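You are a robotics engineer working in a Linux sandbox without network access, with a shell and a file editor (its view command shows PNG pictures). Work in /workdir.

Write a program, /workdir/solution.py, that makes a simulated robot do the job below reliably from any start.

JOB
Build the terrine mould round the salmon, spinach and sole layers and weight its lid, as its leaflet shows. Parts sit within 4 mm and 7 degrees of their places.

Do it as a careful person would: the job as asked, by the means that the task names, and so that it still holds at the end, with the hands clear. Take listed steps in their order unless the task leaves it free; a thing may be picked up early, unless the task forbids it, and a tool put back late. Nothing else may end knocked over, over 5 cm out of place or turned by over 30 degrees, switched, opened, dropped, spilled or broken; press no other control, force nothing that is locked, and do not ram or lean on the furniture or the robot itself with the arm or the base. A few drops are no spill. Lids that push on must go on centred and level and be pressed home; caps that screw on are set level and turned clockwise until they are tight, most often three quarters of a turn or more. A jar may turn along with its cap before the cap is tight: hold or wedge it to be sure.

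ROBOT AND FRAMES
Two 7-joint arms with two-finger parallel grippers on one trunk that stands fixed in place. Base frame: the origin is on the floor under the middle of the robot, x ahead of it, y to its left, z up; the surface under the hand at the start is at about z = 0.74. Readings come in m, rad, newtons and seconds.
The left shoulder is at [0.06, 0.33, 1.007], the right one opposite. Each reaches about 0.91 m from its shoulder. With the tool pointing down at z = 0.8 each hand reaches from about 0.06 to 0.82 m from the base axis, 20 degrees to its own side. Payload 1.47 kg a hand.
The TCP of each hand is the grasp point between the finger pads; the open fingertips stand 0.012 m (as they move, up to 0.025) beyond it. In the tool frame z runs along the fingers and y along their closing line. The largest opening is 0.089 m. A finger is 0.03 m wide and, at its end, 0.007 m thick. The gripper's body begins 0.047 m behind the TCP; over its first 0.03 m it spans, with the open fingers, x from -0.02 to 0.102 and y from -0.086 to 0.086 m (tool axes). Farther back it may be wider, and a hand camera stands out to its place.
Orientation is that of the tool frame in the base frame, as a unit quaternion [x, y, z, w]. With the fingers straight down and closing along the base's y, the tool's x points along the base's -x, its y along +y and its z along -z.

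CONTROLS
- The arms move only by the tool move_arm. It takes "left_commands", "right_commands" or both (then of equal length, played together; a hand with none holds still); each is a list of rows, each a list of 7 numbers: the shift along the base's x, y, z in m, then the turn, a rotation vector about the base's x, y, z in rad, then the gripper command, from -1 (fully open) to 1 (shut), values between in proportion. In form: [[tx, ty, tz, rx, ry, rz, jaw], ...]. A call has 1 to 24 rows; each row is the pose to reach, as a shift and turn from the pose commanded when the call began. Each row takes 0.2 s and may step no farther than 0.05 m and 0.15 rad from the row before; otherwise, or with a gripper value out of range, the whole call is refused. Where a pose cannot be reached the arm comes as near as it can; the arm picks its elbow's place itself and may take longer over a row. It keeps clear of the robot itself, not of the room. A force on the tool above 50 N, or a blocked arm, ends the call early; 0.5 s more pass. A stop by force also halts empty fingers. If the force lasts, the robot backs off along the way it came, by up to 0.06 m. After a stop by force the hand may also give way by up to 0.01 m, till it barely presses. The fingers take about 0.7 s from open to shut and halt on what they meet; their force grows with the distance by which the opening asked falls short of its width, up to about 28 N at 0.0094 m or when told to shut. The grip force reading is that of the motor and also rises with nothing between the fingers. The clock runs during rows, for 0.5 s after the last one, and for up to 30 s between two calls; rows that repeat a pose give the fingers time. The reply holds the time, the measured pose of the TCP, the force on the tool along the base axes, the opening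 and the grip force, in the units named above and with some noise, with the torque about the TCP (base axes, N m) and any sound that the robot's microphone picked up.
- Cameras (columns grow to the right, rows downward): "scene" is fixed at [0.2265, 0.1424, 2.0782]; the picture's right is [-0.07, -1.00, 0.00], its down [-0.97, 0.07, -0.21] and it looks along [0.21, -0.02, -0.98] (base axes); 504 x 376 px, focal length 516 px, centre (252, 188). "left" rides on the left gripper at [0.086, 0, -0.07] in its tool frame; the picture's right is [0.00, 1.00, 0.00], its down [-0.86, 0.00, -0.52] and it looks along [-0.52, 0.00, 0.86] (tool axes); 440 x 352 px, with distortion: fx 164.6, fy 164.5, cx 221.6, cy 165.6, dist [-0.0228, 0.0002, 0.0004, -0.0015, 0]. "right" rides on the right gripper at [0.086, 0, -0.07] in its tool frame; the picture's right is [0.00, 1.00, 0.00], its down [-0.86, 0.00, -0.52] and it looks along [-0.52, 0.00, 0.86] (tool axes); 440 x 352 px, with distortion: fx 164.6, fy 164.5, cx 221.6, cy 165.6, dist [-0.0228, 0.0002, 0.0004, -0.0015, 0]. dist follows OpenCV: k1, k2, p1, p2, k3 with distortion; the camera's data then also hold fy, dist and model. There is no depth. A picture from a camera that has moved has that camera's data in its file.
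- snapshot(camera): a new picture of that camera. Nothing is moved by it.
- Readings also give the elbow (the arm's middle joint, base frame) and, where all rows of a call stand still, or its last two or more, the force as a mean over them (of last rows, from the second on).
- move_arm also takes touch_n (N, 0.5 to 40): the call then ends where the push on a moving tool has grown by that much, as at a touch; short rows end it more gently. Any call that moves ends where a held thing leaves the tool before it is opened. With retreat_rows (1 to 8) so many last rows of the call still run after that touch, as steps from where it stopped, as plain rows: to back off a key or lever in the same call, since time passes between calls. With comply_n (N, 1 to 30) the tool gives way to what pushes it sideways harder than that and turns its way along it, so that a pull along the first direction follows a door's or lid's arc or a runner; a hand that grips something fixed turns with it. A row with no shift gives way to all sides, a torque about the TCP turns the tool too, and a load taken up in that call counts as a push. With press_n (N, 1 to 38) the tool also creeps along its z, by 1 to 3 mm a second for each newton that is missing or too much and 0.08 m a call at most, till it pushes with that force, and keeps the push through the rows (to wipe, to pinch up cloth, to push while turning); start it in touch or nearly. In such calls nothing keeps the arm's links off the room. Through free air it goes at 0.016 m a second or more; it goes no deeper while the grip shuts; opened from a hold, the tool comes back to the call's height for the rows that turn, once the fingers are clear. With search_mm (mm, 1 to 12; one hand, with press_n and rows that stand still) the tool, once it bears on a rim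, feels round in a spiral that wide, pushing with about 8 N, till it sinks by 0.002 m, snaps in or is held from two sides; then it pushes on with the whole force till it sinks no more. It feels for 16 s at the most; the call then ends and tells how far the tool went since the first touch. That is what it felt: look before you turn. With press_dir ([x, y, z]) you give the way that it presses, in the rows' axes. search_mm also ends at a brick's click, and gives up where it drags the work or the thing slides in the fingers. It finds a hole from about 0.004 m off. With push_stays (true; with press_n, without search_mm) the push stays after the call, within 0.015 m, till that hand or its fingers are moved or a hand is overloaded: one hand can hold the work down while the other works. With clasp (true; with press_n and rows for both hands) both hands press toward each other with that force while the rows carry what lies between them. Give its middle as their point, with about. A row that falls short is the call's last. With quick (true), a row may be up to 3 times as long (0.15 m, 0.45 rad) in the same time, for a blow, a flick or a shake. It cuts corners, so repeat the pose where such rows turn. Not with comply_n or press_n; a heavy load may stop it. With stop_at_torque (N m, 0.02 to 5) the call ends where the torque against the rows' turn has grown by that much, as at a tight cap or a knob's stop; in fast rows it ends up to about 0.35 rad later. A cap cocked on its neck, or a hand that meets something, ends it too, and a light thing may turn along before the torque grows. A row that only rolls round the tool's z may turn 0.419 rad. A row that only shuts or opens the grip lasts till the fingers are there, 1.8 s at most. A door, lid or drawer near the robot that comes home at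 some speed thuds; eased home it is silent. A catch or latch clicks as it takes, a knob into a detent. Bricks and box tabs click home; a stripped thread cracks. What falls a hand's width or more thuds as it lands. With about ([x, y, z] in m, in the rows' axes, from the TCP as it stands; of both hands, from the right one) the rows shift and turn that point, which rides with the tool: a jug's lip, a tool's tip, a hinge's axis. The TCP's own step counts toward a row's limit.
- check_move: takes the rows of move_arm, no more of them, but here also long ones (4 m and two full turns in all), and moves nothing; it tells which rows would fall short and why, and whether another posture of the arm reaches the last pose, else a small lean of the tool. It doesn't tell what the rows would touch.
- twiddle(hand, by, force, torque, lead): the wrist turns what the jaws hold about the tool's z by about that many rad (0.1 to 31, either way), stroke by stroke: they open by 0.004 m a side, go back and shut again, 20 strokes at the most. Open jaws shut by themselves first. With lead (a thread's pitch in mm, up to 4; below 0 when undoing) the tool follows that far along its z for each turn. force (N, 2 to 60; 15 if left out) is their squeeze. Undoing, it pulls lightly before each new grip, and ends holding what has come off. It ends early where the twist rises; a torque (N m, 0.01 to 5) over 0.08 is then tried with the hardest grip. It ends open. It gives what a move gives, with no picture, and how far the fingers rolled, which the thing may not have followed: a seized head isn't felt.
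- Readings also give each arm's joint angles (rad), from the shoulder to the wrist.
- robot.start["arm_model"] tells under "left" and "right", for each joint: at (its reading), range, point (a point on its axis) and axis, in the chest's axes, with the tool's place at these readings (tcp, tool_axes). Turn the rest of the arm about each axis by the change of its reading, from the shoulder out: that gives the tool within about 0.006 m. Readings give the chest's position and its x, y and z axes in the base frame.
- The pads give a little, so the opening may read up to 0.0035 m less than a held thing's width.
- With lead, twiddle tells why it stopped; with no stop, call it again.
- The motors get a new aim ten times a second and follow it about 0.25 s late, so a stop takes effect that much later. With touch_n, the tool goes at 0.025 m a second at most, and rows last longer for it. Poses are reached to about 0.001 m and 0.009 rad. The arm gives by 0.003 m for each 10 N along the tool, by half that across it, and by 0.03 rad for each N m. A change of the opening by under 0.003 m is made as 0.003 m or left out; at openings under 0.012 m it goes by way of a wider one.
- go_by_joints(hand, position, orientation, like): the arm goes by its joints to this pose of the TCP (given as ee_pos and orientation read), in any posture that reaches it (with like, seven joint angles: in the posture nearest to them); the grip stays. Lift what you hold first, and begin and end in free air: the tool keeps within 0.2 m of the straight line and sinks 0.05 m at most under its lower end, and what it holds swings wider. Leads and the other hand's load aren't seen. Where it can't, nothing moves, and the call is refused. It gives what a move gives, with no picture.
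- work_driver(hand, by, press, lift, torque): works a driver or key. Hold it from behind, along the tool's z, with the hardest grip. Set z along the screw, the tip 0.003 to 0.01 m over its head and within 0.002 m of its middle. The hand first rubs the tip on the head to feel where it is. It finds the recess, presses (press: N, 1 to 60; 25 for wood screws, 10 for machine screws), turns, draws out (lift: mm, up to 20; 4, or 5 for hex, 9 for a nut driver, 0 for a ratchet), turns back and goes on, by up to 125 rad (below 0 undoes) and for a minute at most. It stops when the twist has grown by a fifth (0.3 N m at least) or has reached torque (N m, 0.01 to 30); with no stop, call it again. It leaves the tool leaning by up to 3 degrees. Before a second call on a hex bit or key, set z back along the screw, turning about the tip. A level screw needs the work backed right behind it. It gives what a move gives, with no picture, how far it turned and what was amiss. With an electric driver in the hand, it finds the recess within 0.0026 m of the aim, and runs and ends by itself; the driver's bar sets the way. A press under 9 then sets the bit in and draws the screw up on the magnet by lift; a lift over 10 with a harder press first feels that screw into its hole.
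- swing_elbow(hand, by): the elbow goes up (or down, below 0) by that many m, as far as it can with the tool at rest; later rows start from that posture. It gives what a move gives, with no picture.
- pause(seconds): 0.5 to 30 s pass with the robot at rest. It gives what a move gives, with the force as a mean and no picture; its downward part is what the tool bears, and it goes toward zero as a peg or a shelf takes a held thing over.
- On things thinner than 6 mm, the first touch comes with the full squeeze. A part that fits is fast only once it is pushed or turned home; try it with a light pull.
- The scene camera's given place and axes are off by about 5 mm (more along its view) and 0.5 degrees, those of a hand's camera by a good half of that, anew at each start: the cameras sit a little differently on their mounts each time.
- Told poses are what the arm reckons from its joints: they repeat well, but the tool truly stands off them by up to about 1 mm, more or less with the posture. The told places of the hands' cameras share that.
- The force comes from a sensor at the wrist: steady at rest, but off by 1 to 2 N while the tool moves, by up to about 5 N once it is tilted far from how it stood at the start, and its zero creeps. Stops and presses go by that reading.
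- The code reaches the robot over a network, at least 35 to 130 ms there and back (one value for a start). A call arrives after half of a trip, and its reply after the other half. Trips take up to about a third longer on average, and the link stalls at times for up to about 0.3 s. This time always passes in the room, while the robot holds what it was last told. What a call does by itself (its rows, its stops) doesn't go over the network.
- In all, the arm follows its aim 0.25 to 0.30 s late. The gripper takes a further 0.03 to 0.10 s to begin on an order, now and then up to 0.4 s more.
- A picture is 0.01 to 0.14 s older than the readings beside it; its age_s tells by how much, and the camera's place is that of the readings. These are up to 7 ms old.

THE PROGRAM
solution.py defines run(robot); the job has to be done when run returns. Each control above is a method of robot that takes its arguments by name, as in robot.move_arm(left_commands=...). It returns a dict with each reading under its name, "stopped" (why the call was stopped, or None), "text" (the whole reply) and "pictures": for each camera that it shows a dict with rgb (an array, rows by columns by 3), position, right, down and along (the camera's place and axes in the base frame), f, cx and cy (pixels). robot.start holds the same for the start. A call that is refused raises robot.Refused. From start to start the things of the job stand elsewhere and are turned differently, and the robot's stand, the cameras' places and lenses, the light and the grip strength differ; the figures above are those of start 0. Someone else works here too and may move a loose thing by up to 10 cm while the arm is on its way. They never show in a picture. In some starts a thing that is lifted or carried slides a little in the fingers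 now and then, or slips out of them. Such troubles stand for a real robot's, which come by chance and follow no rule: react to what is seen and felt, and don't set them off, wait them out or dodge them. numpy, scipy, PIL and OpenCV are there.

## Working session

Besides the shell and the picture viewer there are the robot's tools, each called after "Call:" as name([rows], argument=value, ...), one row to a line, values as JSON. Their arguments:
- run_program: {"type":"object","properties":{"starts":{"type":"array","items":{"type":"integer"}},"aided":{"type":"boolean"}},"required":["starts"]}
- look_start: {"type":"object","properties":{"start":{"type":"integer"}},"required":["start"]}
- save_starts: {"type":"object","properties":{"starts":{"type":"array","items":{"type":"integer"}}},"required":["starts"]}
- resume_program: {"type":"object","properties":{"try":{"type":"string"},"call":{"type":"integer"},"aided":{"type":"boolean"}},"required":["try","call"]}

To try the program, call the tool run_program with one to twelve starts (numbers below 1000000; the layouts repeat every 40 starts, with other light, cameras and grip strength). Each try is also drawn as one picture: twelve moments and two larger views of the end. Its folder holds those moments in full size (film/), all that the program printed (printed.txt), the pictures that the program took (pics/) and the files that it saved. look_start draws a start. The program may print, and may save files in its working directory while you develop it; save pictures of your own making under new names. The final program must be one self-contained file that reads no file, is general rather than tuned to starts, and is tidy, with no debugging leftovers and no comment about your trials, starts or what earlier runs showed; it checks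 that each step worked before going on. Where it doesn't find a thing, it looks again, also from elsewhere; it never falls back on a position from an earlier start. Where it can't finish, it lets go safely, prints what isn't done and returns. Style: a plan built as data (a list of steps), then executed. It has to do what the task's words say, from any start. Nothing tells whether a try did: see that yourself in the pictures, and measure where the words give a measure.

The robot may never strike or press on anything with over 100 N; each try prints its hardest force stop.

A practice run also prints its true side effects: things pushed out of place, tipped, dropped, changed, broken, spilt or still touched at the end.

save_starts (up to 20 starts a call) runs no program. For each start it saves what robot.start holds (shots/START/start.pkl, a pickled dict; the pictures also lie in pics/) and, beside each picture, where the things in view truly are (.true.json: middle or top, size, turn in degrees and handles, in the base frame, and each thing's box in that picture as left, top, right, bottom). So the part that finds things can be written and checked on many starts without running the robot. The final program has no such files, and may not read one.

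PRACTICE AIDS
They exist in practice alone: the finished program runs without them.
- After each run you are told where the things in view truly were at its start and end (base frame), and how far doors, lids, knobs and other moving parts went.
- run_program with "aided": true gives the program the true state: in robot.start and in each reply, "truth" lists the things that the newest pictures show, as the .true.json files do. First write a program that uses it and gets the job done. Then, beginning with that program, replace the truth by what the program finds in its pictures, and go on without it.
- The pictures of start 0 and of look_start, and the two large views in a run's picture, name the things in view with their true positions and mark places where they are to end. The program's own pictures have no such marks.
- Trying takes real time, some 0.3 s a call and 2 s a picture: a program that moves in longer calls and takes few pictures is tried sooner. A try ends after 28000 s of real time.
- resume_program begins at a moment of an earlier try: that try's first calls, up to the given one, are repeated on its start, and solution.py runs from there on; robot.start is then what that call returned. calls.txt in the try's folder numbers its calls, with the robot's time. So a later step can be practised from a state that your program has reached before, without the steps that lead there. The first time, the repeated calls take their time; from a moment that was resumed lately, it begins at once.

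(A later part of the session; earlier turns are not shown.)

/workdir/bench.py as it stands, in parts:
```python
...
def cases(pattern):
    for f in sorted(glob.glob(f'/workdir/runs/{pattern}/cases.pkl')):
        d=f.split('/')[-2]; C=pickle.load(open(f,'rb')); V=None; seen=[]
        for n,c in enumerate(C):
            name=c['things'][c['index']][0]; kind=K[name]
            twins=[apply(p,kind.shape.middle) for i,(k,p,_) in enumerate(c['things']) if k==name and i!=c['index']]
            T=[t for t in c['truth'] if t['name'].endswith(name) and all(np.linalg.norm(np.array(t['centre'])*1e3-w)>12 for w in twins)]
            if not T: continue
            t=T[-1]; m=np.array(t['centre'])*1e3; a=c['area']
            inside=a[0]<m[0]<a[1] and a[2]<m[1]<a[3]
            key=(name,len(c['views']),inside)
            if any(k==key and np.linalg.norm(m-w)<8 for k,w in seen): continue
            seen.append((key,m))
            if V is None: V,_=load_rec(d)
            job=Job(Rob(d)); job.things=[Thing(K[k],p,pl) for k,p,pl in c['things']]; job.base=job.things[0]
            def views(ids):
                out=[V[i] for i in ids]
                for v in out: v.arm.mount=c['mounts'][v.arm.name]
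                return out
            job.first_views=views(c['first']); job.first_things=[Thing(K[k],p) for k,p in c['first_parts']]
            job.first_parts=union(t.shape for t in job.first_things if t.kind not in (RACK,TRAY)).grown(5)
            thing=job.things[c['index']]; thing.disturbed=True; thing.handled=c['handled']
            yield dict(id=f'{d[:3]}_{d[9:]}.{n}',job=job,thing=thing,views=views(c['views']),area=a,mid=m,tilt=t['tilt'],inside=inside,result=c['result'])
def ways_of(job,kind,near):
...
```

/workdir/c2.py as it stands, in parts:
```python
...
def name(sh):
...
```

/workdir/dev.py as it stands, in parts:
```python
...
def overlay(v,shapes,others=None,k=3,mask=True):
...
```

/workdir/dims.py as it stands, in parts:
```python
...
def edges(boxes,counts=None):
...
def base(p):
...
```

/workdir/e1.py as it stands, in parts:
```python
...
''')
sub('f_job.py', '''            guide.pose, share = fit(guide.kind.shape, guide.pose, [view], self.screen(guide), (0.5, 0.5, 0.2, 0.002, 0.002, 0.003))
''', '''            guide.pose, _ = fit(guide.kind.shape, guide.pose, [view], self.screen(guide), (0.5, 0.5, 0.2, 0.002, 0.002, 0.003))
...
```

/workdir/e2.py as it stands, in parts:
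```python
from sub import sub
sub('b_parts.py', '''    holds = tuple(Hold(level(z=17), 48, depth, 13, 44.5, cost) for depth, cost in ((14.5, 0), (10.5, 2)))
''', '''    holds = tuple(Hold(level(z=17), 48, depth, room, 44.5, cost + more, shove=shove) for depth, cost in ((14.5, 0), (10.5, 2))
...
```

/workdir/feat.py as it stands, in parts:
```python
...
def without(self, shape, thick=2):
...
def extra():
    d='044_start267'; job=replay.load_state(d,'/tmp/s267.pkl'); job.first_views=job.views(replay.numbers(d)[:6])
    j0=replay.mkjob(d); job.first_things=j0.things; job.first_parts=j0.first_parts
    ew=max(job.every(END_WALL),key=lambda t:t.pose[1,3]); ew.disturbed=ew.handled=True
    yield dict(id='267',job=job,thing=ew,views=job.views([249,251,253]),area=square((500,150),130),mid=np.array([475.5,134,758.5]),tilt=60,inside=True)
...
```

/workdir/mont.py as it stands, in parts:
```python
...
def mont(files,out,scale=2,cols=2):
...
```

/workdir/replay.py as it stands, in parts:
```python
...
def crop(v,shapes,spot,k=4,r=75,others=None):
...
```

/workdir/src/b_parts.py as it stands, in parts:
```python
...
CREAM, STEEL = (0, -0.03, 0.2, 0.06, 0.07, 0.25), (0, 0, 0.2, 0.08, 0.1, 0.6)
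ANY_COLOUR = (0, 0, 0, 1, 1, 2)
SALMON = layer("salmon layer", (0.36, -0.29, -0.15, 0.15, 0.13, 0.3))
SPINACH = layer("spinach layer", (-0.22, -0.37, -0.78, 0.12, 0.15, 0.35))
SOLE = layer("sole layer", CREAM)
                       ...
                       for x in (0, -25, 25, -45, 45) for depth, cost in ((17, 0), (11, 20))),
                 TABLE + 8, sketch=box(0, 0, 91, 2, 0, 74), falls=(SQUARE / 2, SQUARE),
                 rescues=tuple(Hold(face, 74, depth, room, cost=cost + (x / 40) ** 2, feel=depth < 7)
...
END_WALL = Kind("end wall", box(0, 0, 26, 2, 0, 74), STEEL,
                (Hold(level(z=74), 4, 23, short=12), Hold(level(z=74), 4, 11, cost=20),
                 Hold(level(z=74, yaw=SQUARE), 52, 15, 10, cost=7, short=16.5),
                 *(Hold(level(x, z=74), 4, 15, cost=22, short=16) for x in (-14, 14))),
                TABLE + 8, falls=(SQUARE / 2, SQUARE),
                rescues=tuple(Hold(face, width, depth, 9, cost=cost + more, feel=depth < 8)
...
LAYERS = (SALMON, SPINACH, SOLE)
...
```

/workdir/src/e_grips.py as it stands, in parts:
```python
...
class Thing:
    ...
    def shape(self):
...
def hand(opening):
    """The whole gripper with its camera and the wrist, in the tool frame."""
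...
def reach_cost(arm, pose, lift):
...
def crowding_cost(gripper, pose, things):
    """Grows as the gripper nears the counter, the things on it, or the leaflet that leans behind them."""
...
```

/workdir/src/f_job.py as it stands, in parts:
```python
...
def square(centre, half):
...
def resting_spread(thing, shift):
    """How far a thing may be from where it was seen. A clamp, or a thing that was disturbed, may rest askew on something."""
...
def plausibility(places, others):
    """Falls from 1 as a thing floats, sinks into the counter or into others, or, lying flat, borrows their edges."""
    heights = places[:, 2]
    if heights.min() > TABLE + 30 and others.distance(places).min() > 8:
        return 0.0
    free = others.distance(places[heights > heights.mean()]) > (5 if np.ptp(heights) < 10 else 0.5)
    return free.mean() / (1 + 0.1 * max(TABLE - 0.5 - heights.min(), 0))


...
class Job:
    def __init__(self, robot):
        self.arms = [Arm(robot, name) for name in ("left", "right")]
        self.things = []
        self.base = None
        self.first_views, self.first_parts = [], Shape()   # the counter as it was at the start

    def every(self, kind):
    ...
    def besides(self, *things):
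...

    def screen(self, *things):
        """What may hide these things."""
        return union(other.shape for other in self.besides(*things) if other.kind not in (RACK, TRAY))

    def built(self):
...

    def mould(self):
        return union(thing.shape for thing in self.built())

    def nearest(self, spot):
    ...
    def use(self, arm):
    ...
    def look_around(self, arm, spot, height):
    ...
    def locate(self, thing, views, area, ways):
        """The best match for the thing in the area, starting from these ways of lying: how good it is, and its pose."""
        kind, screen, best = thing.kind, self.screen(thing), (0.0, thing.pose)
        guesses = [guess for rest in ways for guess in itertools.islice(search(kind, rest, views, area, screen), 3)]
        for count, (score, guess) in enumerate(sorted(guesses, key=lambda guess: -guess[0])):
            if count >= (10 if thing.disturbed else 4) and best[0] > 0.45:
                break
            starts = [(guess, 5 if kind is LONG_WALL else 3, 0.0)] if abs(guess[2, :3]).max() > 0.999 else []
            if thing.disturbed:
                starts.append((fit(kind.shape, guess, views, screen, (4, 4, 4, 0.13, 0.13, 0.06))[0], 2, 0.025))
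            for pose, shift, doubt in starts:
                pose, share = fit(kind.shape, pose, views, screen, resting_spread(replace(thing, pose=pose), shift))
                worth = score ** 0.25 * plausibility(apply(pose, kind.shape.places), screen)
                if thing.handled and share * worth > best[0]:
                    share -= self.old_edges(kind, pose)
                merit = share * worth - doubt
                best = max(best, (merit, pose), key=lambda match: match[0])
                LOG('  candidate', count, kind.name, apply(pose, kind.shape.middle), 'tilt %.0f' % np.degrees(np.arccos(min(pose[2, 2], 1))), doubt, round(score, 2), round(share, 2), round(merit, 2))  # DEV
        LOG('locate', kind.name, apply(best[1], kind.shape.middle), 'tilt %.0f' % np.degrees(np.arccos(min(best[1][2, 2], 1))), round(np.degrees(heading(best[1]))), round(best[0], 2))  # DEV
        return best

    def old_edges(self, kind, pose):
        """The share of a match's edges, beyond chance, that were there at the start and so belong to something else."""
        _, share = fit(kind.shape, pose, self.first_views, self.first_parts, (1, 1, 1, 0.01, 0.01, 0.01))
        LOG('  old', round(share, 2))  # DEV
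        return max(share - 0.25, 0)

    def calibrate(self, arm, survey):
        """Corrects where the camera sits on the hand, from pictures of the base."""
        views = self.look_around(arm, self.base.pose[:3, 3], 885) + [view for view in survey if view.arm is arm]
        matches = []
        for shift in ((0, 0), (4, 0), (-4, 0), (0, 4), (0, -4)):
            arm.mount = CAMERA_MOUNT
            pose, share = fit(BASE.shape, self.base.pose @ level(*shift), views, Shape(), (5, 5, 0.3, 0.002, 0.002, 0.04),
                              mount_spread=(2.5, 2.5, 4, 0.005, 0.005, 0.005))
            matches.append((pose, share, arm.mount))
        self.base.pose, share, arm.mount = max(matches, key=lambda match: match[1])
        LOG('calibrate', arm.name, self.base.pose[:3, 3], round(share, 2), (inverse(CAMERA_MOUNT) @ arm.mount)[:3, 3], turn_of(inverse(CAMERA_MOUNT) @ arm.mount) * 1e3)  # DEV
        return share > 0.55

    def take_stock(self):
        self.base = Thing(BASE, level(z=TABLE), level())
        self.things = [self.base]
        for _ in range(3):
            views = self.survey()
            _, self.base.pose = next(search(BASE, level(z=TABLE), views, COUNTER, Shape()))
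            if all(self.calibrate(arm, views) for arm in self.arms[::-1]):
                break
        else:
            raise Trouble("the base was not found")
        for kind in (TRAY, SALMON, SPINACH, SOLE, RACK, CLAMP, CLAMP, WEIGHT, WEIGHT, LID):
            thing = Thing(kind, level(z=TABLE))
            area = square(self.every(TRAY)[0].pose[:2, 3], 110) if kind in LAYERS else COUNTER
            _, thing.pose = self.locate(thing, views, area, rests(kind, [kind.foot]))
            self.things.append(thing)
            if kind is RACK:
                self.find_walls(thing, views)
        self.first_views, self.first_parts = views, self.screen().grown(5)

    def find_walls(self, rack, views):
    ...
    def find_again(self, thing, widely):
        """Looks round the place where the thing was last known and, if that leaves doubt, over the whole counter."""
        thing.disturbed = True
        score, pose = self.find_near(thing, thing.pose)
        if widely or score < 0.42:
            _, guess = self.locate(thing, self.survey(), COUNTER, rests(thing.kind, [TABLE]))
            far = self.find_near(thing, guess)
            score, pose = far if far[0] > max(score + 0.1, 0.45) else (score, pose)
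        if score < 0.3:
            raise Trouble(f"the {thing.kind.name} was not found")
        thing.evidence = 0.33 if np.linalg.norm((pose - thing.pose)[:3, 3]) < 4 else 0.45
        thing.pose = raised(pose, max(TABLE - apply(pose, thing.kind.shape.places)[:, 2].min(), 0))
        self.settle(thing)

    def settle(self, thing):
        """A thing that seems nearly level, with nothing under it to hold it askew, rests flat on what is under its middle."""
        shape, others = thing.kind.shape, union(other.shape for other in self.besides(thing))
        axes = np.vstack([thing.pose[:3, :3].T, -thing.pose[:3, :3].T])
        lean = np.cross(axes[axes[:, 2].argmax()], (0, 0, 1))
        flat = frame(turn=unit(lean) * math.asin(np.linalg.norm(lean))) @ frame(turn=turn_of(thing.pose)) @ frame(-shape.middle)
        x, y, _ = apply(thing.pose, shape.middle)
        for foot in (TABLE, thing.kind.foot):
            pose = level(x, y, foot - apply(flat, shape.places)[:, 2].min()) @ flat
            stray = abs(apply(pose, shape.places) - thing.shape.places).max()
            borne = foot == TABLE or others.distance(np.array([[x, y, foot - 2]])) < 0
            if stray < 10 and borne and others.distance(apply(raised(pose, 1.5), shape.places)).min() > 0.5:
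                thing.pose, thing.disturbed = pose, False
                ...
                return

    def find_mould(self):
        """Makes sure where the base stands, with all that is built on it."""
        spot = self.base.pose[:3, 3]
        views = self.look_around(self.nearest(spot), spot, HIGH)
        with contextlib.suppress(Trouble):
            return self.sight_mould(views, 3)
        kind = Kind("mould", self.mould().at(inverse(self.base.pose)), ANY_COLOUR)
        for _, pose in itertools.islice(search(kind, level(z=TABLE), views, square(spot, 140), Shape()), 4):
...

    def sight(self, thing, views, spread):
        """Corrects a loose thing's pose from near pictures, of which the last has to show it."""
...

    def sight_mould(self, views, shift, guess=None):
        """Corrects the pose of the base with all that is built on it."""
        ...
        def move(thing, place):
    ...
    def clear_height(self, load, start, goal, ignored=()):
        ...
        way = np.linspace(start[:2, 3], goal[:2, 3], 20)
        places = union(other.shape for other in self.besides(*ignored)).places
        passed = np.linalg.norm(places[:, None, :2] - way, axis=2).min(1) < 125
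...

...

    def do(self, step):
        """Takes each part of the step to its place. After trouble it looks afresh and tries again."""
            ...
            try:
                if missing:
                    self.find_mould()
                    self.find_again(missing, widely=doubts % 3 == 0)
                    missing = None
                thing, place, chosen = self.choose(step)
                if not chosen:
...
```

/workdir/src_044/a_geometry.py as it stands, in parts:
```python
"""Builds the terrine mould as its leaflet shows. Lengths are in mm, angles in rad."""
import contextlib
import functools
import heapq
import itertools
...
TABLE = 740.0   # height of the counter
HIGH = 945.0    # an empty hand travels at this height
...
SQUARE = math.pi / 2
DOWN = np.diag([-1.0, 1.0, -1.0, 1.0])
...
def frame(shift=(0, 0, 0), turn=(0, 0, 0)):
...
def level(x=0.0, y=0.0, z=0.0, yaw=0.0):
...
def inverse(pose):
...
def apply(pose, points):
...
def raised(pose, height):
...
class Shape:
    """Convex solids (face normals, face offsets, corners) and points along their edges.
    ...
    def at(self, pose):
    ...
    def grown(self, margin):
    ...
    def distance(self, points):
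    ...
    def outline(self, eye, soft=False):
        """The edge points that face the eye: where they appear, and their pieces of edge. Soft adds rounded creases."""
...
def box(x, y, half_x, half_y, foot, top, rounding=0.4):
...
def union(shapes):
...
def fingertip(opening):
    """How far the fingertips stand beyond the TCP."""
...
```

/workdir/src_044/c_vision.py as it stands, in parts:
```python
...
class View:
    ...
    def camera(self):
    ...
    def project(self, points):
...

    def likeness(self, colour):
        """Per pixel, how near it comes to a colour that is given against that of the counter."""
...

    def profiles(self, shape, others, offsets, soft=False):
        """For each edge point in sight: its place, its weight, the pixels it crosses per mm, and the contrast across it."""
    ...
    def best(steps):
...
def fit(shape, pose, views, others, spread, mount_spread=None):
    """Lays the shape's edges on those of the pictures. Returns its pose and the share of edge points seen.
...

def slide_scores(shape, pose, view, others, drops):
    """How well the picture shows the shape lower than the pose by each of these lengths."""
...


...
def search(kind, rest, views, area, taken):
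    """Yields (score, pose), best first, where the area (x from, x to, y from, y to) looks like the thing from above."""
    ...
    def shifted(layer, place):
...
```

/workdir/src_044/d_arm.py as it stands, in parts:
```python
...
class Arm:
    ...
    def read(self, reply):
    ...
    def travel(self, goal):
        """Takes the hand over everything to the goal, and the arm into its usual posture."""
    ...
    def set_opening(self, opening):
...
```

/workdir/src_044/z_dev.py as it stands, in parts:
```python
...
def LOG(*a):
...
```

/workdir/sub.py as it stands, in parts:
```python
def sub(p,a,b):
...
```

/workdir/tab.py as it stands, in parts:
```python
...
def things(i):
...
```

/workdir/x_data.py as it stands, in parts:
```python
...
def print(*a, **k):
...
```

```bash
cd /workdir && cat > an.py <<'E'
import pickle,glob,numpy as np,sys
C=[c for f in sorted(glob.glob('/tmp/feat_*.pkl')) for c in pickle.load(open(f,'rb'))]
def good(c,r):
    if r['err']>5: return False
    f=lambda t:min(t,180-t)
    return abs(f(r['tilt'])-f(c['tilt']))<9
def old(c,r): return max(r.get('old',0)-.25,0)*c['handled']
def oldh(c,r): h,n=r.get('oldh',(0,0)); return max(h/(n+5)-.15,0)*c['handled']
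fr=lambda r,k: r['fresh'][0]/(r['fresh'][1]+k*(r['all'][1]-r['fresh'][1])+5)
M={'now':lambda c,r:(r['share']-old(c,r))*r['score']**.25*r['plaus']-r['doubt'],
   'f1':lambda c,r:(fr(r,1)-oldh(c,r))*r['score']**.25*(r['plaus']>0)*r['free']-r['doubt'],
   'f.5':lambda c,r:(fr(r,.5)-oldh(c,r))*r['score']**.25*(r['plaus']>0)*r['free']-r['doubt'],
   'f.25':lambda c,r:(fr(r,.25)-oldh(c,r))*r['score']**.25*(r['plaus']>0)*r['free']-r['doubt'],
   'mix':lambda c,r:((fr(r,.5)+r['share'])/2-oldh(c,r))*r['score']**.25*(r['plaus']>0)*r['free']-r['doubt'],
}
if __name__=='__main__':
  for c in C:
    if c['n']!=3: continue
    s=f"{c['id'][-6:]:7}{c['kind'][:5]} t{c['tilt']:<3}{'in ' if c['inside'] else 'OUT'}"
    for v,names in (('plain',('now','f.5')),('fresh',('f1','f.5','f.25','mix'))):
        R=[r for r in c['rows'] if r['variant']==v]
        G=[r for r in R if good(c,r)]; B=[r for r in R if r['err']>15]
        s+=f" |r{min([r['rank'] for r in G],default=-1):<2}"
        for n in names: s+=' %2d/%2d'%(100*max([M[n](c,r) for r in G],default=0),100*max([M[n](c,r) for r in B],default=0))
    print(s)
E
python3 an.py
```

```text
267    end w t60 in  |r1  33/24 40/23 |r12 32/15 38/17 42/18 42/18
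_270.1 spina t0  in  |r0  63/41 58/38 |r0  57/31 58/32 59/33 61/32
_271.1 end w t90 in  |r1  63/35 59/12 |r1  53/17 57/18 59/19 59/19
_271.3 end w t30 OUT |r-1  0/34  0/24 |r-1  0/24  0/24  0/24  0/24
_272.0 long  t0  in  |r0  52/18 49/14 |r-1  0/15  0/17  0/18  0/18
_272.2 end w t82 in  |r0  77/54 69/26 |r0  62/25 65/27 67/28 68/28
_272.7 clamp t103in  |r4  57/31 54/53 |r4  54/53 54/53 54/53 56/54
_272.9 weigh t0  in  |r0  68/22 74/21 |r0  74/21 74/21 74/21 75/21
_273.0 spina t0  in  |r0  70/41 66/43 |r0  67/36 67/38 67/39 69/37
_273.2 long  t72 in  |r0  47/17 47/21 |r0  38/13 43/15 46/16 47/17
_274.0 long  t18 in  |r0  54/23 48/18 |r18 40/17 42/18 43/19 44/21
_275.0 sole  t28 in  |r0  46/27 38/24 |r0  33/21 38/23 41/25 42/25
_275.2 end w t75 in  |r1  59/45 47/24 |r5  39/24 43/25 45/26 47/26
_275.4 clamp t90 in  |r7  46/34 50/23 |r9  42/21 45/23 48/25 46/25
_276.0 long  t110in  |r0  50/31 53/29 |r0  49/27 52/28 53/29 53/29
_276.2 long  t105OUT |r-1  0/23  0/18 |r-1  0/14  0/15  0/15  0/15
_270.0 salmo t0  in  |r0  68/35 65/35 |r0  66/35 66/37 66/38 68/38
_270.3 long  t72 in  |r0  45/24 45/18 |r0  36/15 41/17 43/19 43/19
_271.0 long  t97 in  |r0  49/17 46/12 |r1  42/31 45/33 46/35 46/34
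_271.2 end w t30 in  |r-1  0/49  0/21 |r-1  0/16  0/20  0/22  0/24
_272.1 end w t90 in  |r0  51/32 59/38 |r0  56/32 57/32 58/32 59/32
_272.3 end w t90 in  |r0  63/38 66/35 |r0  62/35 63/35 64/35 63/35
_272.6 clamp t103OUT |r-1  0/53  0/49 |r-1  0/44  0/47  0/49  0/49
_272.8 lid t5  in  |r0  51/23 44/18 |r0  38/13 43/15 46/16 47/17
272.10 weigh t0  in  |r0  57/25 61/21 |r0  61/21 61/21 61/21 63/22
_273.1 spina t3  in  |r0  67/31 64/27 |r0  62/26 64/28 65/29 65/29
_274.1 long  t0  in  |r0  53/25 49/22 |r1  45/28 48/30 49/31 49/31
```

```bash
cd /workdir && export OMP_NUM_THREADS=1; cat > r5.py <<'E'
from bench import *
import an
ims=[]
for c in cases('045_start27[12]'):
    if c['id'] not in ('045_271.2','045_272.7'): continue
    f=[x for x in an.C if x['id']==c['id']][0]
    B=max([r for r in f['rows'] if r['err']>15 and r['variant']=='plain'],key=lambda r:an.M['f.5'](f,r))
    print(c['id'],c['mid'],'phantom',apply(B['pose'],c['thing'].kind.shape.middle),B['tilt'],B['share'],B['all'],B['fresh'],B.get('oldh'),B.get('old'))
    print([(t.kind.name[:5],t.pose[:2,3].round()) for t in c['job'].things if t.kind is c['thing'].kind], [(r['variant'][0],r['rank'],round(r['err']),round(r['tilt']),round(r['share'],2)) for r in f['rows'] if r['err']<25][:12])
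    for v in c['views']:
        im=overlay(v,[c['thing'].kind.shape.at(B['pose'])],k=1,mask=False); cv2.circle(im,tuple(v.project(c['mid']).astype(int).tolist()),4,(0,255,0),1); ims.append(im)
mont(ims,'v/a.png',1,3)
E
python3 r5.py
```

```text
045_271.2 [562.  73. 783.] phantom [ 593.5  -123.83  784.56] 0.6011540631995171 0.5773343452078263 (np.float64(43.006002785417834), np.float64(76.53299292375533)) (np.float64(16.50879351447876), np.float64(19.50879351447876)) (np.float64(30.03514361547078), np.float64(195.52082195359253)) 0.1584994942456387
[('end w', array([560.,   6.])), ('end w', array([631., 102.]))] [('f', 0, 17, 1, np.float64(0.44)), ('f', 0, 17, 2, np.float64(0.31)), ('f', 1, 16, 1, np.float64(0.43)), ('f', 1, 17, 1, np.float64(0.3)), ('f', 3, 17, 1, np.float64(0.35)), ('f', 3, 18, 1, np.float64(0.32)), ('f', 5, 24, 1, np.float64(0.36)), ('f', 5, 21, 4, np.float64(0.41)), ('f', 16, 25, 1, np.float64(0.25)), ('f', 16, 16, 8, np.float64(0.34)), ('f', 19, 23, 20, np.float64(0.36))]
045_272.7 [ 709. -143.  750.] phantom [ 699.91 -137.82  738.51] 2.62808001313793 0.8218253121592768 (np.float64(174.3883558873832), np.float64(217.07078979099614)) (np.float64(174.3883558873832), np.float64(217.07078979099614)) (np.float64(56.980529610289935), np.float64(438.2696999171117)) 0.13407419540814192
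[('clamp', array([ 644., -106.])), ('clamp', array([ 422., -132.]))] [('p', 0, 14, 178, np.float64(0.67)), ('p', 0, 14, 170, np.float64(0.59)), ('p', 1, 14, 1, np.float64(0.59)), ('p', 1, 16, 3, np.float64(0.82)), ('p', 2, 14, 162, np.float64(0.59)), ('p', 3, 15, 177, np.float64(0.66)), ('p', 3, 14, 170, np.float64(0.59)), ('p', 4, 2, 96, np.float64(0.84)), ('p', 4, 2, 100, np.float64(0.81)), ('p', 5, 14, 6, np.float64(0.6)), ('p', 6, 2, 101, np.float64(0.81)), ('p', 7, 14, 177, np.float64(0.69))]
```

View /workdir/v/a.png

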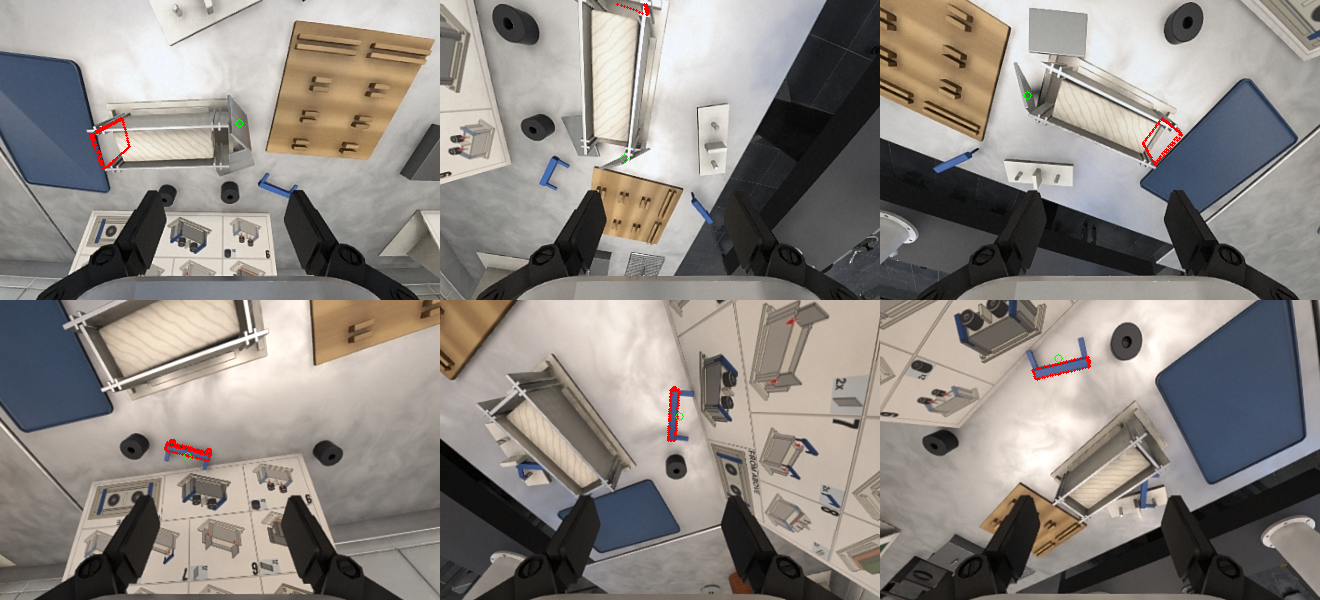

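```bash
cd /workdir && pkill -f feat.py; export OMP_NUM_THREADS=1; python3 - <<'E'
from sub import sub
sub('a_geometry.py','import contextlib\n','import contextlib\nimport copy\n')
sub('c_vision.py','''    def likeness(self, colour):''','''    def without(self, shape):
        """The picture with the edges of the shape left out."""
        places, pieces = shape.outline(self.camera[:3, 3], soft=True)
        ends = np.stack([self.project(places + side * pieces / 2) for side in (-1, 1)], 1).round().astype(np.int32)
        view = copy.copy(self)
        view.clear = cv2.polylines(self.clear.copy(), list(ends[(ends > -50).all((1, 2))]), False, 0, 2)
        return view

    def likeness(self, colour):''')
sub('c_vision.py','''def slide_scores(''','''class Evidence:
    """Pictures in which the edges of known things count for nothing."""

    def __init__(self, views, known, screen):
        self.views, self.screen = [(view, view.without(known)) for view in views], screen

    def share(self, shape):
        """The share of the shape's edge points that lie on a further edge."""
        hits, count = 0.0, 5.0
        for whole, rest in self.views:
            _, weights, _, contrast = rest.profiles(shape, self.screen, np.linspace(-1, 1, 5))
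            inner = contrast[:, 1:-1]
            hits += weights @ ((inner > 2.8) & (inner > contrast[:, :-2]) & (inner >= contrast[:, 2:])).any(1)
            count += (weights.sum() + whole.profiles(shape, self.screen, np.zeros(1))[1].sum()) / 2
        return hits / count


def slide_scores(''')
sub('f_job.py','''    """Falls from 1 as a thing floats, sinks into the counter or into others, or, lying flat, borrows their edges."""
    heights = places[:, 2]
    if heights.min() > TABLE + 30 and others.distance(places).min() > 8:
        return 0.0
    free = others.distance(places[heights > heights.mean()]) > (5 if np.ptp(heights) < 10 else 0.5)
    return free.mean() / (1 + 0.1 * max(TABLE - 0.5 - heights.min(), 0))
''','''    """Falls from 1 as a thing floats, or sinks into the counter or into others."""
    foot, gaps = places[:, 2].min(), others.distance(places)
    if foot > TABLE + 30 and gaps.min() > 8:
        return 0.0
    return (gaps > -1.5).mean() / (1 + 0.1 * max(TABLE - 0.5 - foot, 0))
''')
sub('f_job.py','''        self.first_views, self.first_parts = [], Shape()   # the counter as it was at the start
''','''        self.at_first = None   # the counter as it was at the start
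''')
sub('f_job.py','''    def screen(self, *things):''','''    def known(self, *things):
        return union(other.shape for other in self.besides(*things))

    def screen(self, *things):''')
sub('f_job.py','''        guesses = [guess for rest in ways''','''        evidence = Evidence(views, self.known(thing), screen)
        guesses = [guess for rest in ways''')
sub('f_job.py','''best[0] > 0.45:
                break''','''best[0] > 0.42:
                break''')
sub('f_job.py','''                pose, share = fit(kind.shape, pose, views, screen, resting_spread(replace(thing, pose=pose), shift))
                worth = score ** 0.25 * plausibility(apply(pose, kind.shape.places), screen)
                if thing.handled and share * worth > best[0]:
                    share -= self.old_edges(kind, pose)
''','''                pose, _ = fit(kind.shape, pose, views, screen, resting_spread(replace(thing, pose=pose), shift))
                shape = kind.shape.at(pose)
                share, worth = evidence.share(shape), score ** 0.25 * plausibility(shape.places, screen)
                if thing.handled and share * worth > best[0]:   # edges that were there at the start belong to something else
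                    share -= max(self.at_first.share(shape) - 0.15, 0)
''')
s=open('src/f_job.py').read(); a=s.index('    def old_edges'); b=s.index('    def calibrate')
open('src/f_job.py','w').write(s[:a]+s[b:])
sub('f_job.py','''        self.first_views, self.first_parts = views, self.screen().grown(5)
''','''        self.at_first = Evidence(views, self.known(), self.screen().grown(5))
''')
sub('f_job.py','score < 0.42:','score < 0.37:')
sub('f_job.py','max(score + 0.1, 0.45)','max(score + 0.1, 0.37)')
sub('f_job.py','''        if score < 0.3:''','''        if score < 0.27:''')
sub('f_job.py','''shape, others = thing.kind.shape, union(other.shape for other in self.besides(thing))''','''shape, others = thing.kind.shape, self.known(thing)''')
sub('f_job.py','''        places = union(other.shape for other in self.besides(*ignored)).places''','''        places = self.known(*ignored).places''')
sub('b_parts.py','''sketch=box(0, 0, 91, 2, 0, 74), falls=(SQUARE / 2, SQUARE),''','''sketch=box(0, 0, 91, 2, 0, 74), falls=LEANING,''')
sub('b_parts.py','''TABLE + 8, falls=(SQUARE / 2, SQUARE),''','''TABLE + 8, falls=LEANING,''')
sub('b_parts.py','''ANY_COLOUR = (0, 0, 0, 1, 1, 2)
''','''ANY_COLOUR = (0, 0, 0, 1, 1, 2)
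LEANING = (SQUARE / 3, 2 * SQUARE / 3, SQUARE)
''')
s=open('bench.py').read()
s=s.replace("""            thing=job.things[c['index']]""","""            job.at_first=Evidence(job.first_views,union(t.shape for t in job.first_things),job.first_parts)
            thing=job.things[c['index']]""")
open('bench.py','w').write(s)
s=open('feat.py').read()
s=s.replace("job.first_things=j0.things; job.first_parts=j0.first_parts","job.at_first=j0.at_first")
open('feat.py','w').write(s)
E
cat > r6.py <<'E'
from bench import *
import feat
part=int(sys.argv[2]); only=sys.argv[3:]
for n,c in enumerate(itertools.chain(feat.extra() if sys.argv[1]=='045_*' else [],cases(sys.argv[1]))):
    if (c['id'] not in only) if only else n%2!=part: continue
    t0=time.process_time(); job,t=c['job'],c['thing']
    s,p=job.locate(t,c['views'],c['area'],ways_of(job,t.kind,len(c['views'])==3))
    e=np.linalg.norm(apply(p,t.kind.shape.middle)-c['mid']); t.pose=raised(p,max(TABLE-apply(p,t.kind.shape.places)[:,2].min(),0)); job.settle(t)
    e2=np.linalg.norm(apply(t.pose,t.kind.shape.middle)-c['mid'])
    print(c['id'][4:],t.kind.name[:5],len(c['views']),'' if c['inside'] else 'OUT','t%d/%.0f'%(c['tilt'],np.degrees(np.arccos(min(p[2,2],1)))),'m%.2f'%s,'e%.0f'%e,'' if t.disturbed else 'S%.0f'%e2,'%.0fs'%(time.process_time()-t0),end=' | ',flush=True)
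E
(timeout 3000 python3 r6.py '045_*' 0 > /tmp/f0.txt 2>&1 &); (timeout 3000 python3 r6.py '045_*' 1 > /tmp/f1.txt 2>&1 &); sleep 420; cat /tmp/f0.txt /tmp/f1.txt
```

```text
 end w 3  t60/57 m0.35 e1  74s | 270.1 spina 3  t0/2 m0.59 e5 S3 16s | 270.6 long  6  t72/72 m0.37 e2  53s | 271.1 end w 3  t90/91 m0.60 e1  47s | 271.3 end w 3 OUT t30/31 m0.31 e191  82s | 270.0 salmo 3  t0/2 m0.65 e2 S1 15s | 270.3 long  3  t72/107 m0.41 e2  192s | 271.0 long  3  t97/85 m0.46 e2  80s | 
```

```bash
cd /workdir && python3 - <<'E'
from sub import sub
sub('f_job.py','''        for count, (score, guess) in enumerate(sorted(guesses, key=lambda guess: -guess[0])):''','''        for count, (score, guess) in enumerate(sorted(guesses, key=lambda guess: -guess[0])[:50]):''')
sub('f_job.py','''        """Makes sure where the base stands, with all that is built on it."""
        spot = self.base.pose[:3, 3]
        views = self.look_around(self.nearest(spot), spot, HIGH)
        with contextlib.suppress(Trouble):
            return self.sight_mould(views, 3)
''','''        """Makes sure where the base stands, with all that is built on it."""
        spot = self.base.pose[:3, 3]
        with contextlib.suppress(Trouble):
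            return self.sight_mould(views, 3)
''')
sub('f_job.py','''    def find_mould(self):''','''    def find_mould(self, views):''')
sub('f_job.py','''    def sight(self, thing, views, spread):''','''    def look_over(self, missing=None, widely=False):
        """Looks afresh at the mould, for a missing thing, and at the top layer, which a falling part may have shifted."""
        spot = self.base.pose[:3, 3]
        views = self.look_around(self.nearest(spot), spot, HIGH)
        self.find_mould(views)
        if missing:
            self.find_again(missing, widely)
        for layer in self.open_layer():
            score, pose = self.locate(layer, views, square(self.base.pose[:2, 3], 60), [level(z=TABLE + layer.place[2, 3])])
            layer.pose = pose if score > 0.33 else layer.pose

    def sight(self, thing, views, spread):''')
sub('f_job.py','''    def mould(self):''','''    def open_layer(self):
        """The top layer, as long as the walls are not all round it."""
        enclosed = all(wall.place is not None for wall in self.every(END_WALL))
        return [] if enclosed else [thing for thing in self.built() if thing.kind in LAYERS][-1:]

    def mould(self):''')
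sub('f_job.py','''    def do(self, step):''','''    def square_up(self, layer):
        """Pushes the layers back into line with the sides of the fingers, wherever the top one stands out."""
        layers = [thing for thing in self.built() if thing.kind in LAYERS]
        for turn, half, opening in ((SQUARE, 24, 60), (-SQUARE, 24, 60), (0, 68, 14), (math.pi, 68, 14)):
            side = self.base.pose @ level(yaw=turn)
            excess = apply(inverse(side), layer.shape.places)[:, 0].max() - half
            if excess < 3.2:
                continue
            out, pushes = level(*side[:2, 0] * (excess + 6)), []
            for arm, flip, tilt in itertools.product(self.arms, (0, math.pi), (0, 0.2, -0.2)):
                goal = side @ frame((half + 15.3, 0, 23), (0, tilt, 0)) @ level(0, 0, fingertip(opening), flip) @ DOWN
                cost = reach_cost(arm, out @ goal, 70) + crowding_cost(hand(opening), out @ goal, self.things)
                pushes.append((cost + crowding_cost(hand(opening), goal, self.besides(*layers)) + 100 * abs(tilt), arm, goal))
            cost, arm, goal = min(pushes, key=lambda push: push[0])
            LOG('PUSH', turn, 'excess %.1f cost %.1f' % (excess, cost))  # DEV
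            if cost < math.inf:
                self.use(arm)
                arm.set_opening(opening)
                arm.travel(raised(out @ goal, 70))
                if not arm.move(out @ goal, 10, touch=3):
                    arm.move(goal, 1, touch=6)
                    arm.move(level(*side[:2, 0] * 5) @ arm.aimed, 3)
                self.look_over()

    def do(self, step):''')
sub('f_job.py','''                    self.find_mould()
                    self.find_again(missing, widely=doubts % 3 == 0)
                    missing = None
''','''                    self.look_over(missing, widely=doubts % 3 == 0)
                    missing = None
                for layer in self.open_layer():
                    self.square_up(layer)
''')
E
sleep 540; cat /tmp/f0.txt; echo; cat /tmp/f1.txt
```

```text
 end w 3  t60/57 m0.35 e1  74s | 270.1 spina 3  t0/2 m0.59 e5 S3 16s | 270.6 long  6  t72/72 m0.37 e2  53s | 271.1 end w 3  t90/91 m0.60 e1  47s | 271.3 end w 3 OUT t30/31 m0.31 e191  82s | 272.0 long  3  t0/0 m0.49 e1  70s | 272.2 end w 3  t82/87 m0.70 e2  39s | 272.4 end w 6  t90/88 m0.44 e2  31s | 272.7 clamp 3  t103/96 m0.55 e1 S4 31s | 272.9 weigh 3  t0/2 m0.66 e1 S1 16s | 273.0 spina 3  t0/1 m0.67 e0 S1 16s | 273.2 long  3  t72/73 m0.43 e2  68s | 274.0 long  3  t18/17 m0.48 e2  69s | 274.3 long  6  t0/1 m0.15 e369 S369 47s | 275.0 sole  3  t28/25 m0.39 e2  27s | 275.2 end w 3  t75/105 m0.48 e2  50s | 275.4 clamp 3  t90/86 m0.46 e3  34s | 275.6 weigh 6  t90/91 m0.44 e2 S2 14s | 
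270.0 salmo 3  t0/2 m0.65 e2 S1 15s | 270.3 long  3  t72/107 m0.41 e2  192s | 271.0 long  3  t97/85 m0.46 e2  80s | 271.2 end w 3  t30/1 m0.22 e199  69s | 271.4 end w 6  t30/62 m0.17 e380  31s | 272.1 end w 3  t90/91 m0.49 e1 S1 42s | 272.3 end w 3  t90/91 m0.67 e2  44s | 272.6 clamp 3 OUT t103/91 m0.49 e277  22s | 272.8 lid 3  t5/5 m0.44 e1  16s | 272.10 weigh 3  t0/1 m0.55 e2 S1 14s | 273.1 spina 3  t3/3 m0.65 e1  17s | 273.5 long  6  t72/72 m0.36 e2  48s | 274.1 long  3  t0/0 m0.50 e2  69s | 
```

```bash
cd /workdir && pkill -f r6.py; export OMP_NUM_THREADS=1; cat > r7.py <<'E'
from bench import *
for c in cases('045_start271'):
    if c['id']!='045_271.2': continue
    job,t,views=c['job'],c['thing'],c['views']; k=t.kind; screen=job.screen(t); ev=Evidence(views,job.known(t),screen); R=[]
    for a in np.radians(np.arange(0,360,30)):
        p=frame(c['mid'],.52*np.array([np.cos(a),np.sin(a),0]))@level(yaw=np.radians(-138))@frame(-k.shape.middle)
        p,s=fit(k.shape,p,views,screen,(3,3,3,.13,.13,.1)); p,s=fit(k.shape,p,views,screen,(2,2,1,.03,.03,.04)); R.append((ev.share(k.shape.at(p)),s,p))
    e,s,p=max(R,key=lambda r:r[0]); print(e,s,apply(p,k.shape.middle),'up in part',p[2,:3],'low',apply(p,k.shape.places)[:,2].min(),plausibility(apply(p,k.shape.places),screen))
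    G=[(sc,g) for rest in ways_of(job,k,True) for sc,g in itertools.islice(search(k,rest,views,c['area'],screen),12)]
    G.sort(key=lambda g:-g[0])
    for i,(sc,g) in enumerate(G):
        d=np.linalg.norm(apply(g,k.shape.middle)-c['mid'])
        if d<22: 
            q=fit(k.shape,g,views,screen,(4,4,4,.13,.13,.06))[0]; q,s=fit(k.shape,q,views,screen,(2,2,1,.03,.03,.08))
            print(i,round(sc,2),round(d),g[2,:3],'->',round(np.linalg.norm(apply(q,k.shape.middle)-c['mid'])),round(ev.share(k.shape.at(q)),2),end=' | ')
    mont([crop(v,[k.shape.at(p)],c['mid'],k=4,r=50) for v in views],'v/a.png',1,3)
E
python3 r7.py
```

```text
0.7157124430050716 0.8175814710911901 [561.41  71.93 783.07] up in part [ 0.42 -0.28  0.86] low 739.8360106009667 1.0
108 0.17 17 [0. 0. 1.] -> 18 0.27 | 112 0.17 16 [0. 0. 1.] -> 18 0.35 | 211 0.15 17 [0. 0. 1.] -> 18 0.35 | 324 0.14 19 [0.   0.5  0.87] -> 19 0.13 | 340 0.13 12 [0.   0.5  0.87] -> 16 0.33 | 392 0.13 6 [0.   0.5  0.87] -> 9 0.43 | 418 0.13 11 [-0.3   0.48  0.83] -> 11 0.42 | 423 0.13 6 [0.   0.5  0.87] -> 9 0.43 | 437 0.13 21 [-0.3   0.    0.96] -> 18 0.18 | 448 0.12 15 [0.   0.87 0.5 ] -> 16 0.21 | 453 0.12 20 [0.   0.87 0.5 ] -> 17 0.35 | 509 0.12 10 [-0.3   0.    0.96] -> 13 0.2 | 511 0.11 20 [-0.3   0.83  0.48] -> 17 0.25 | Traceback (most recent call last):
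  File "/workdir/r7.py", line 16, in <module>
    mont([crop(v,[k.shape.at(p)],c['mid'],k=4,r=50) for v in views],'v/a.png',1,3)
          ^^^^
NameError: name 'crop' is not defined
```

View /workdir/v/a.png

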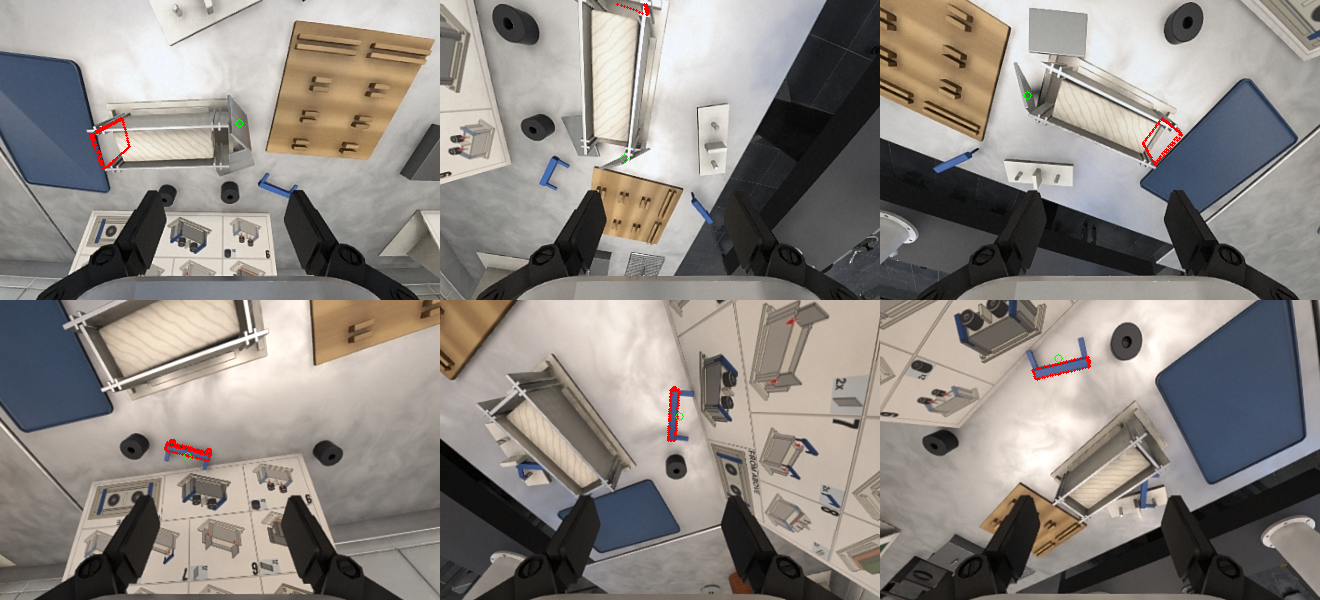

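```bash
cd /workdir && export OMP_NUM_THREADS=1; cat > r7.py <<'E'
from bench import *
import feat
for c in itertools.chain(feat.extra(),cases('045_start27[14]')):
    if c['id'] not in ('045_271.2','267','045_274.0'): continue
    job,t,views=c['job'],c['thing'],c['views']; k=t.kind; screen=job.screen(t); ev=Evidence(views,job.known(t),screen); fresh=[r for _,r in ev.views]
    G=[(sc,g) for rest in ways_of(job,k,True) for sc,g in itertools.islice(search(k,rest,fresh,c['area'],screen),3)]
    G.sort(key=lambda g:-g[0]); print('\n',c['id'])
    for name,vs,sp in (('fresh',fresh,(4,4,4,.13,.13,.06)),('freshwide',fresh,(6,6,6,.22,.22,.15)),('plainwide',views,(6,6,6,.22,.22,.15))):
      print('\n',name,end=': '); n=0
      for i,(sc,g) in enumerate(G[:40]):
        d=np.linalg.norm(apply(g,k.shape.middle)-c['mid'])
        if d<30 and n<8:
            q=g; o=[]; n+=1
            for it in range(4):
                q=fit(k.shape,q,vs,screen,sp)[0]; o.append('%d'%(100*ev.share(k.shape.at(q))))
            print(f'#{i} {sc:.2f} d{d:.0f}',' '.join(o),'e%.0f'%np.linalg.norm(apply(q,k.shape.middle)-c['mid']),end=' | ')
E
python3 r7.py
```

```text
 267

 fresh: #8 0.20 d22 26 25 23 27 e31 | #29 0.17 d12 58 67 65 65 e1 | #33 0.16 d2 43 42 54 52 e2 | 
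 freshwide: #8 0.20 d22 49 60 59 58 e2 | #29 0.17 d12 67 65 65 65 e1 | #33 0.16 d2 62 68 68 66 e1 | 
 plainwide: #8 0.20 d22 23 11 4 22 e46 | #29 0.17 d12 69 69 69 69 e1 | #33 0.16 d2 69 69 69 68 e1 | 
 045_271.2

 fresh: #0 0.25 d16 23 23 26 33 e19 | #1 0.24 d16 22 32 34 36 e19 | #3 0.23 d15 38 42 43 42 e16 | #5 0.23 d25 37 36 33 32 e21 | #18 0.18 d27 19 23 23 23 e32 | #23 0.17 d26 15 21 21 20 e30 | #33 0.16 d13 32 36 35 37 e10 | 
 freshwide: #0 0.25 d16 34 34 35 34 e18 | #1 0.24 d16 33 36 35 42 e15 | #3 0.23 d15 37 40 38 37 e13 | #5 0.23 d25 33 36 36 32 e21 | #18 0.18 d27 23 23 23 22 e31 | #23 0.17 d26 22 21 20 21 e30 | #33 0.16 d13 41 40 40 45 e8 | 
 plainwide: #0 0.25 d16 34 33 35 30 e20 | #1 0.24 d16 24 32 35 34 e20 | #3 0.23 d15 33 33 32 31 e20 | #5 0.23 d25 34 31 31 32 e20 | #18 0.18 d27 34 39 34 28 e27 | #23 0.17 d26 37 70 71 71 e1 | #33 0.16 d13 38 37 38 41 e14 | 
 045_274.0

 fresh: #17 0.17 d22 39 38 40 44 e8 | #20 0.17 d27 30 30 30 30 e24 | #21 0.17 d3 72 71 71 71 e2 | 
 freshwide: #17 0.17 d22 34 34 37 36 e11 | #20 0.17 d27 34 33 34 33 e32 | #21 0.17 d3 71 71 71 71 e2 | 
 plainwide: #17 0.17 d22 32 30 30 32 e17 | #20 0.17 d27 32 34 33 33 e34 | #21 0.17 d3 71 71 71 71 e2 | 
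```

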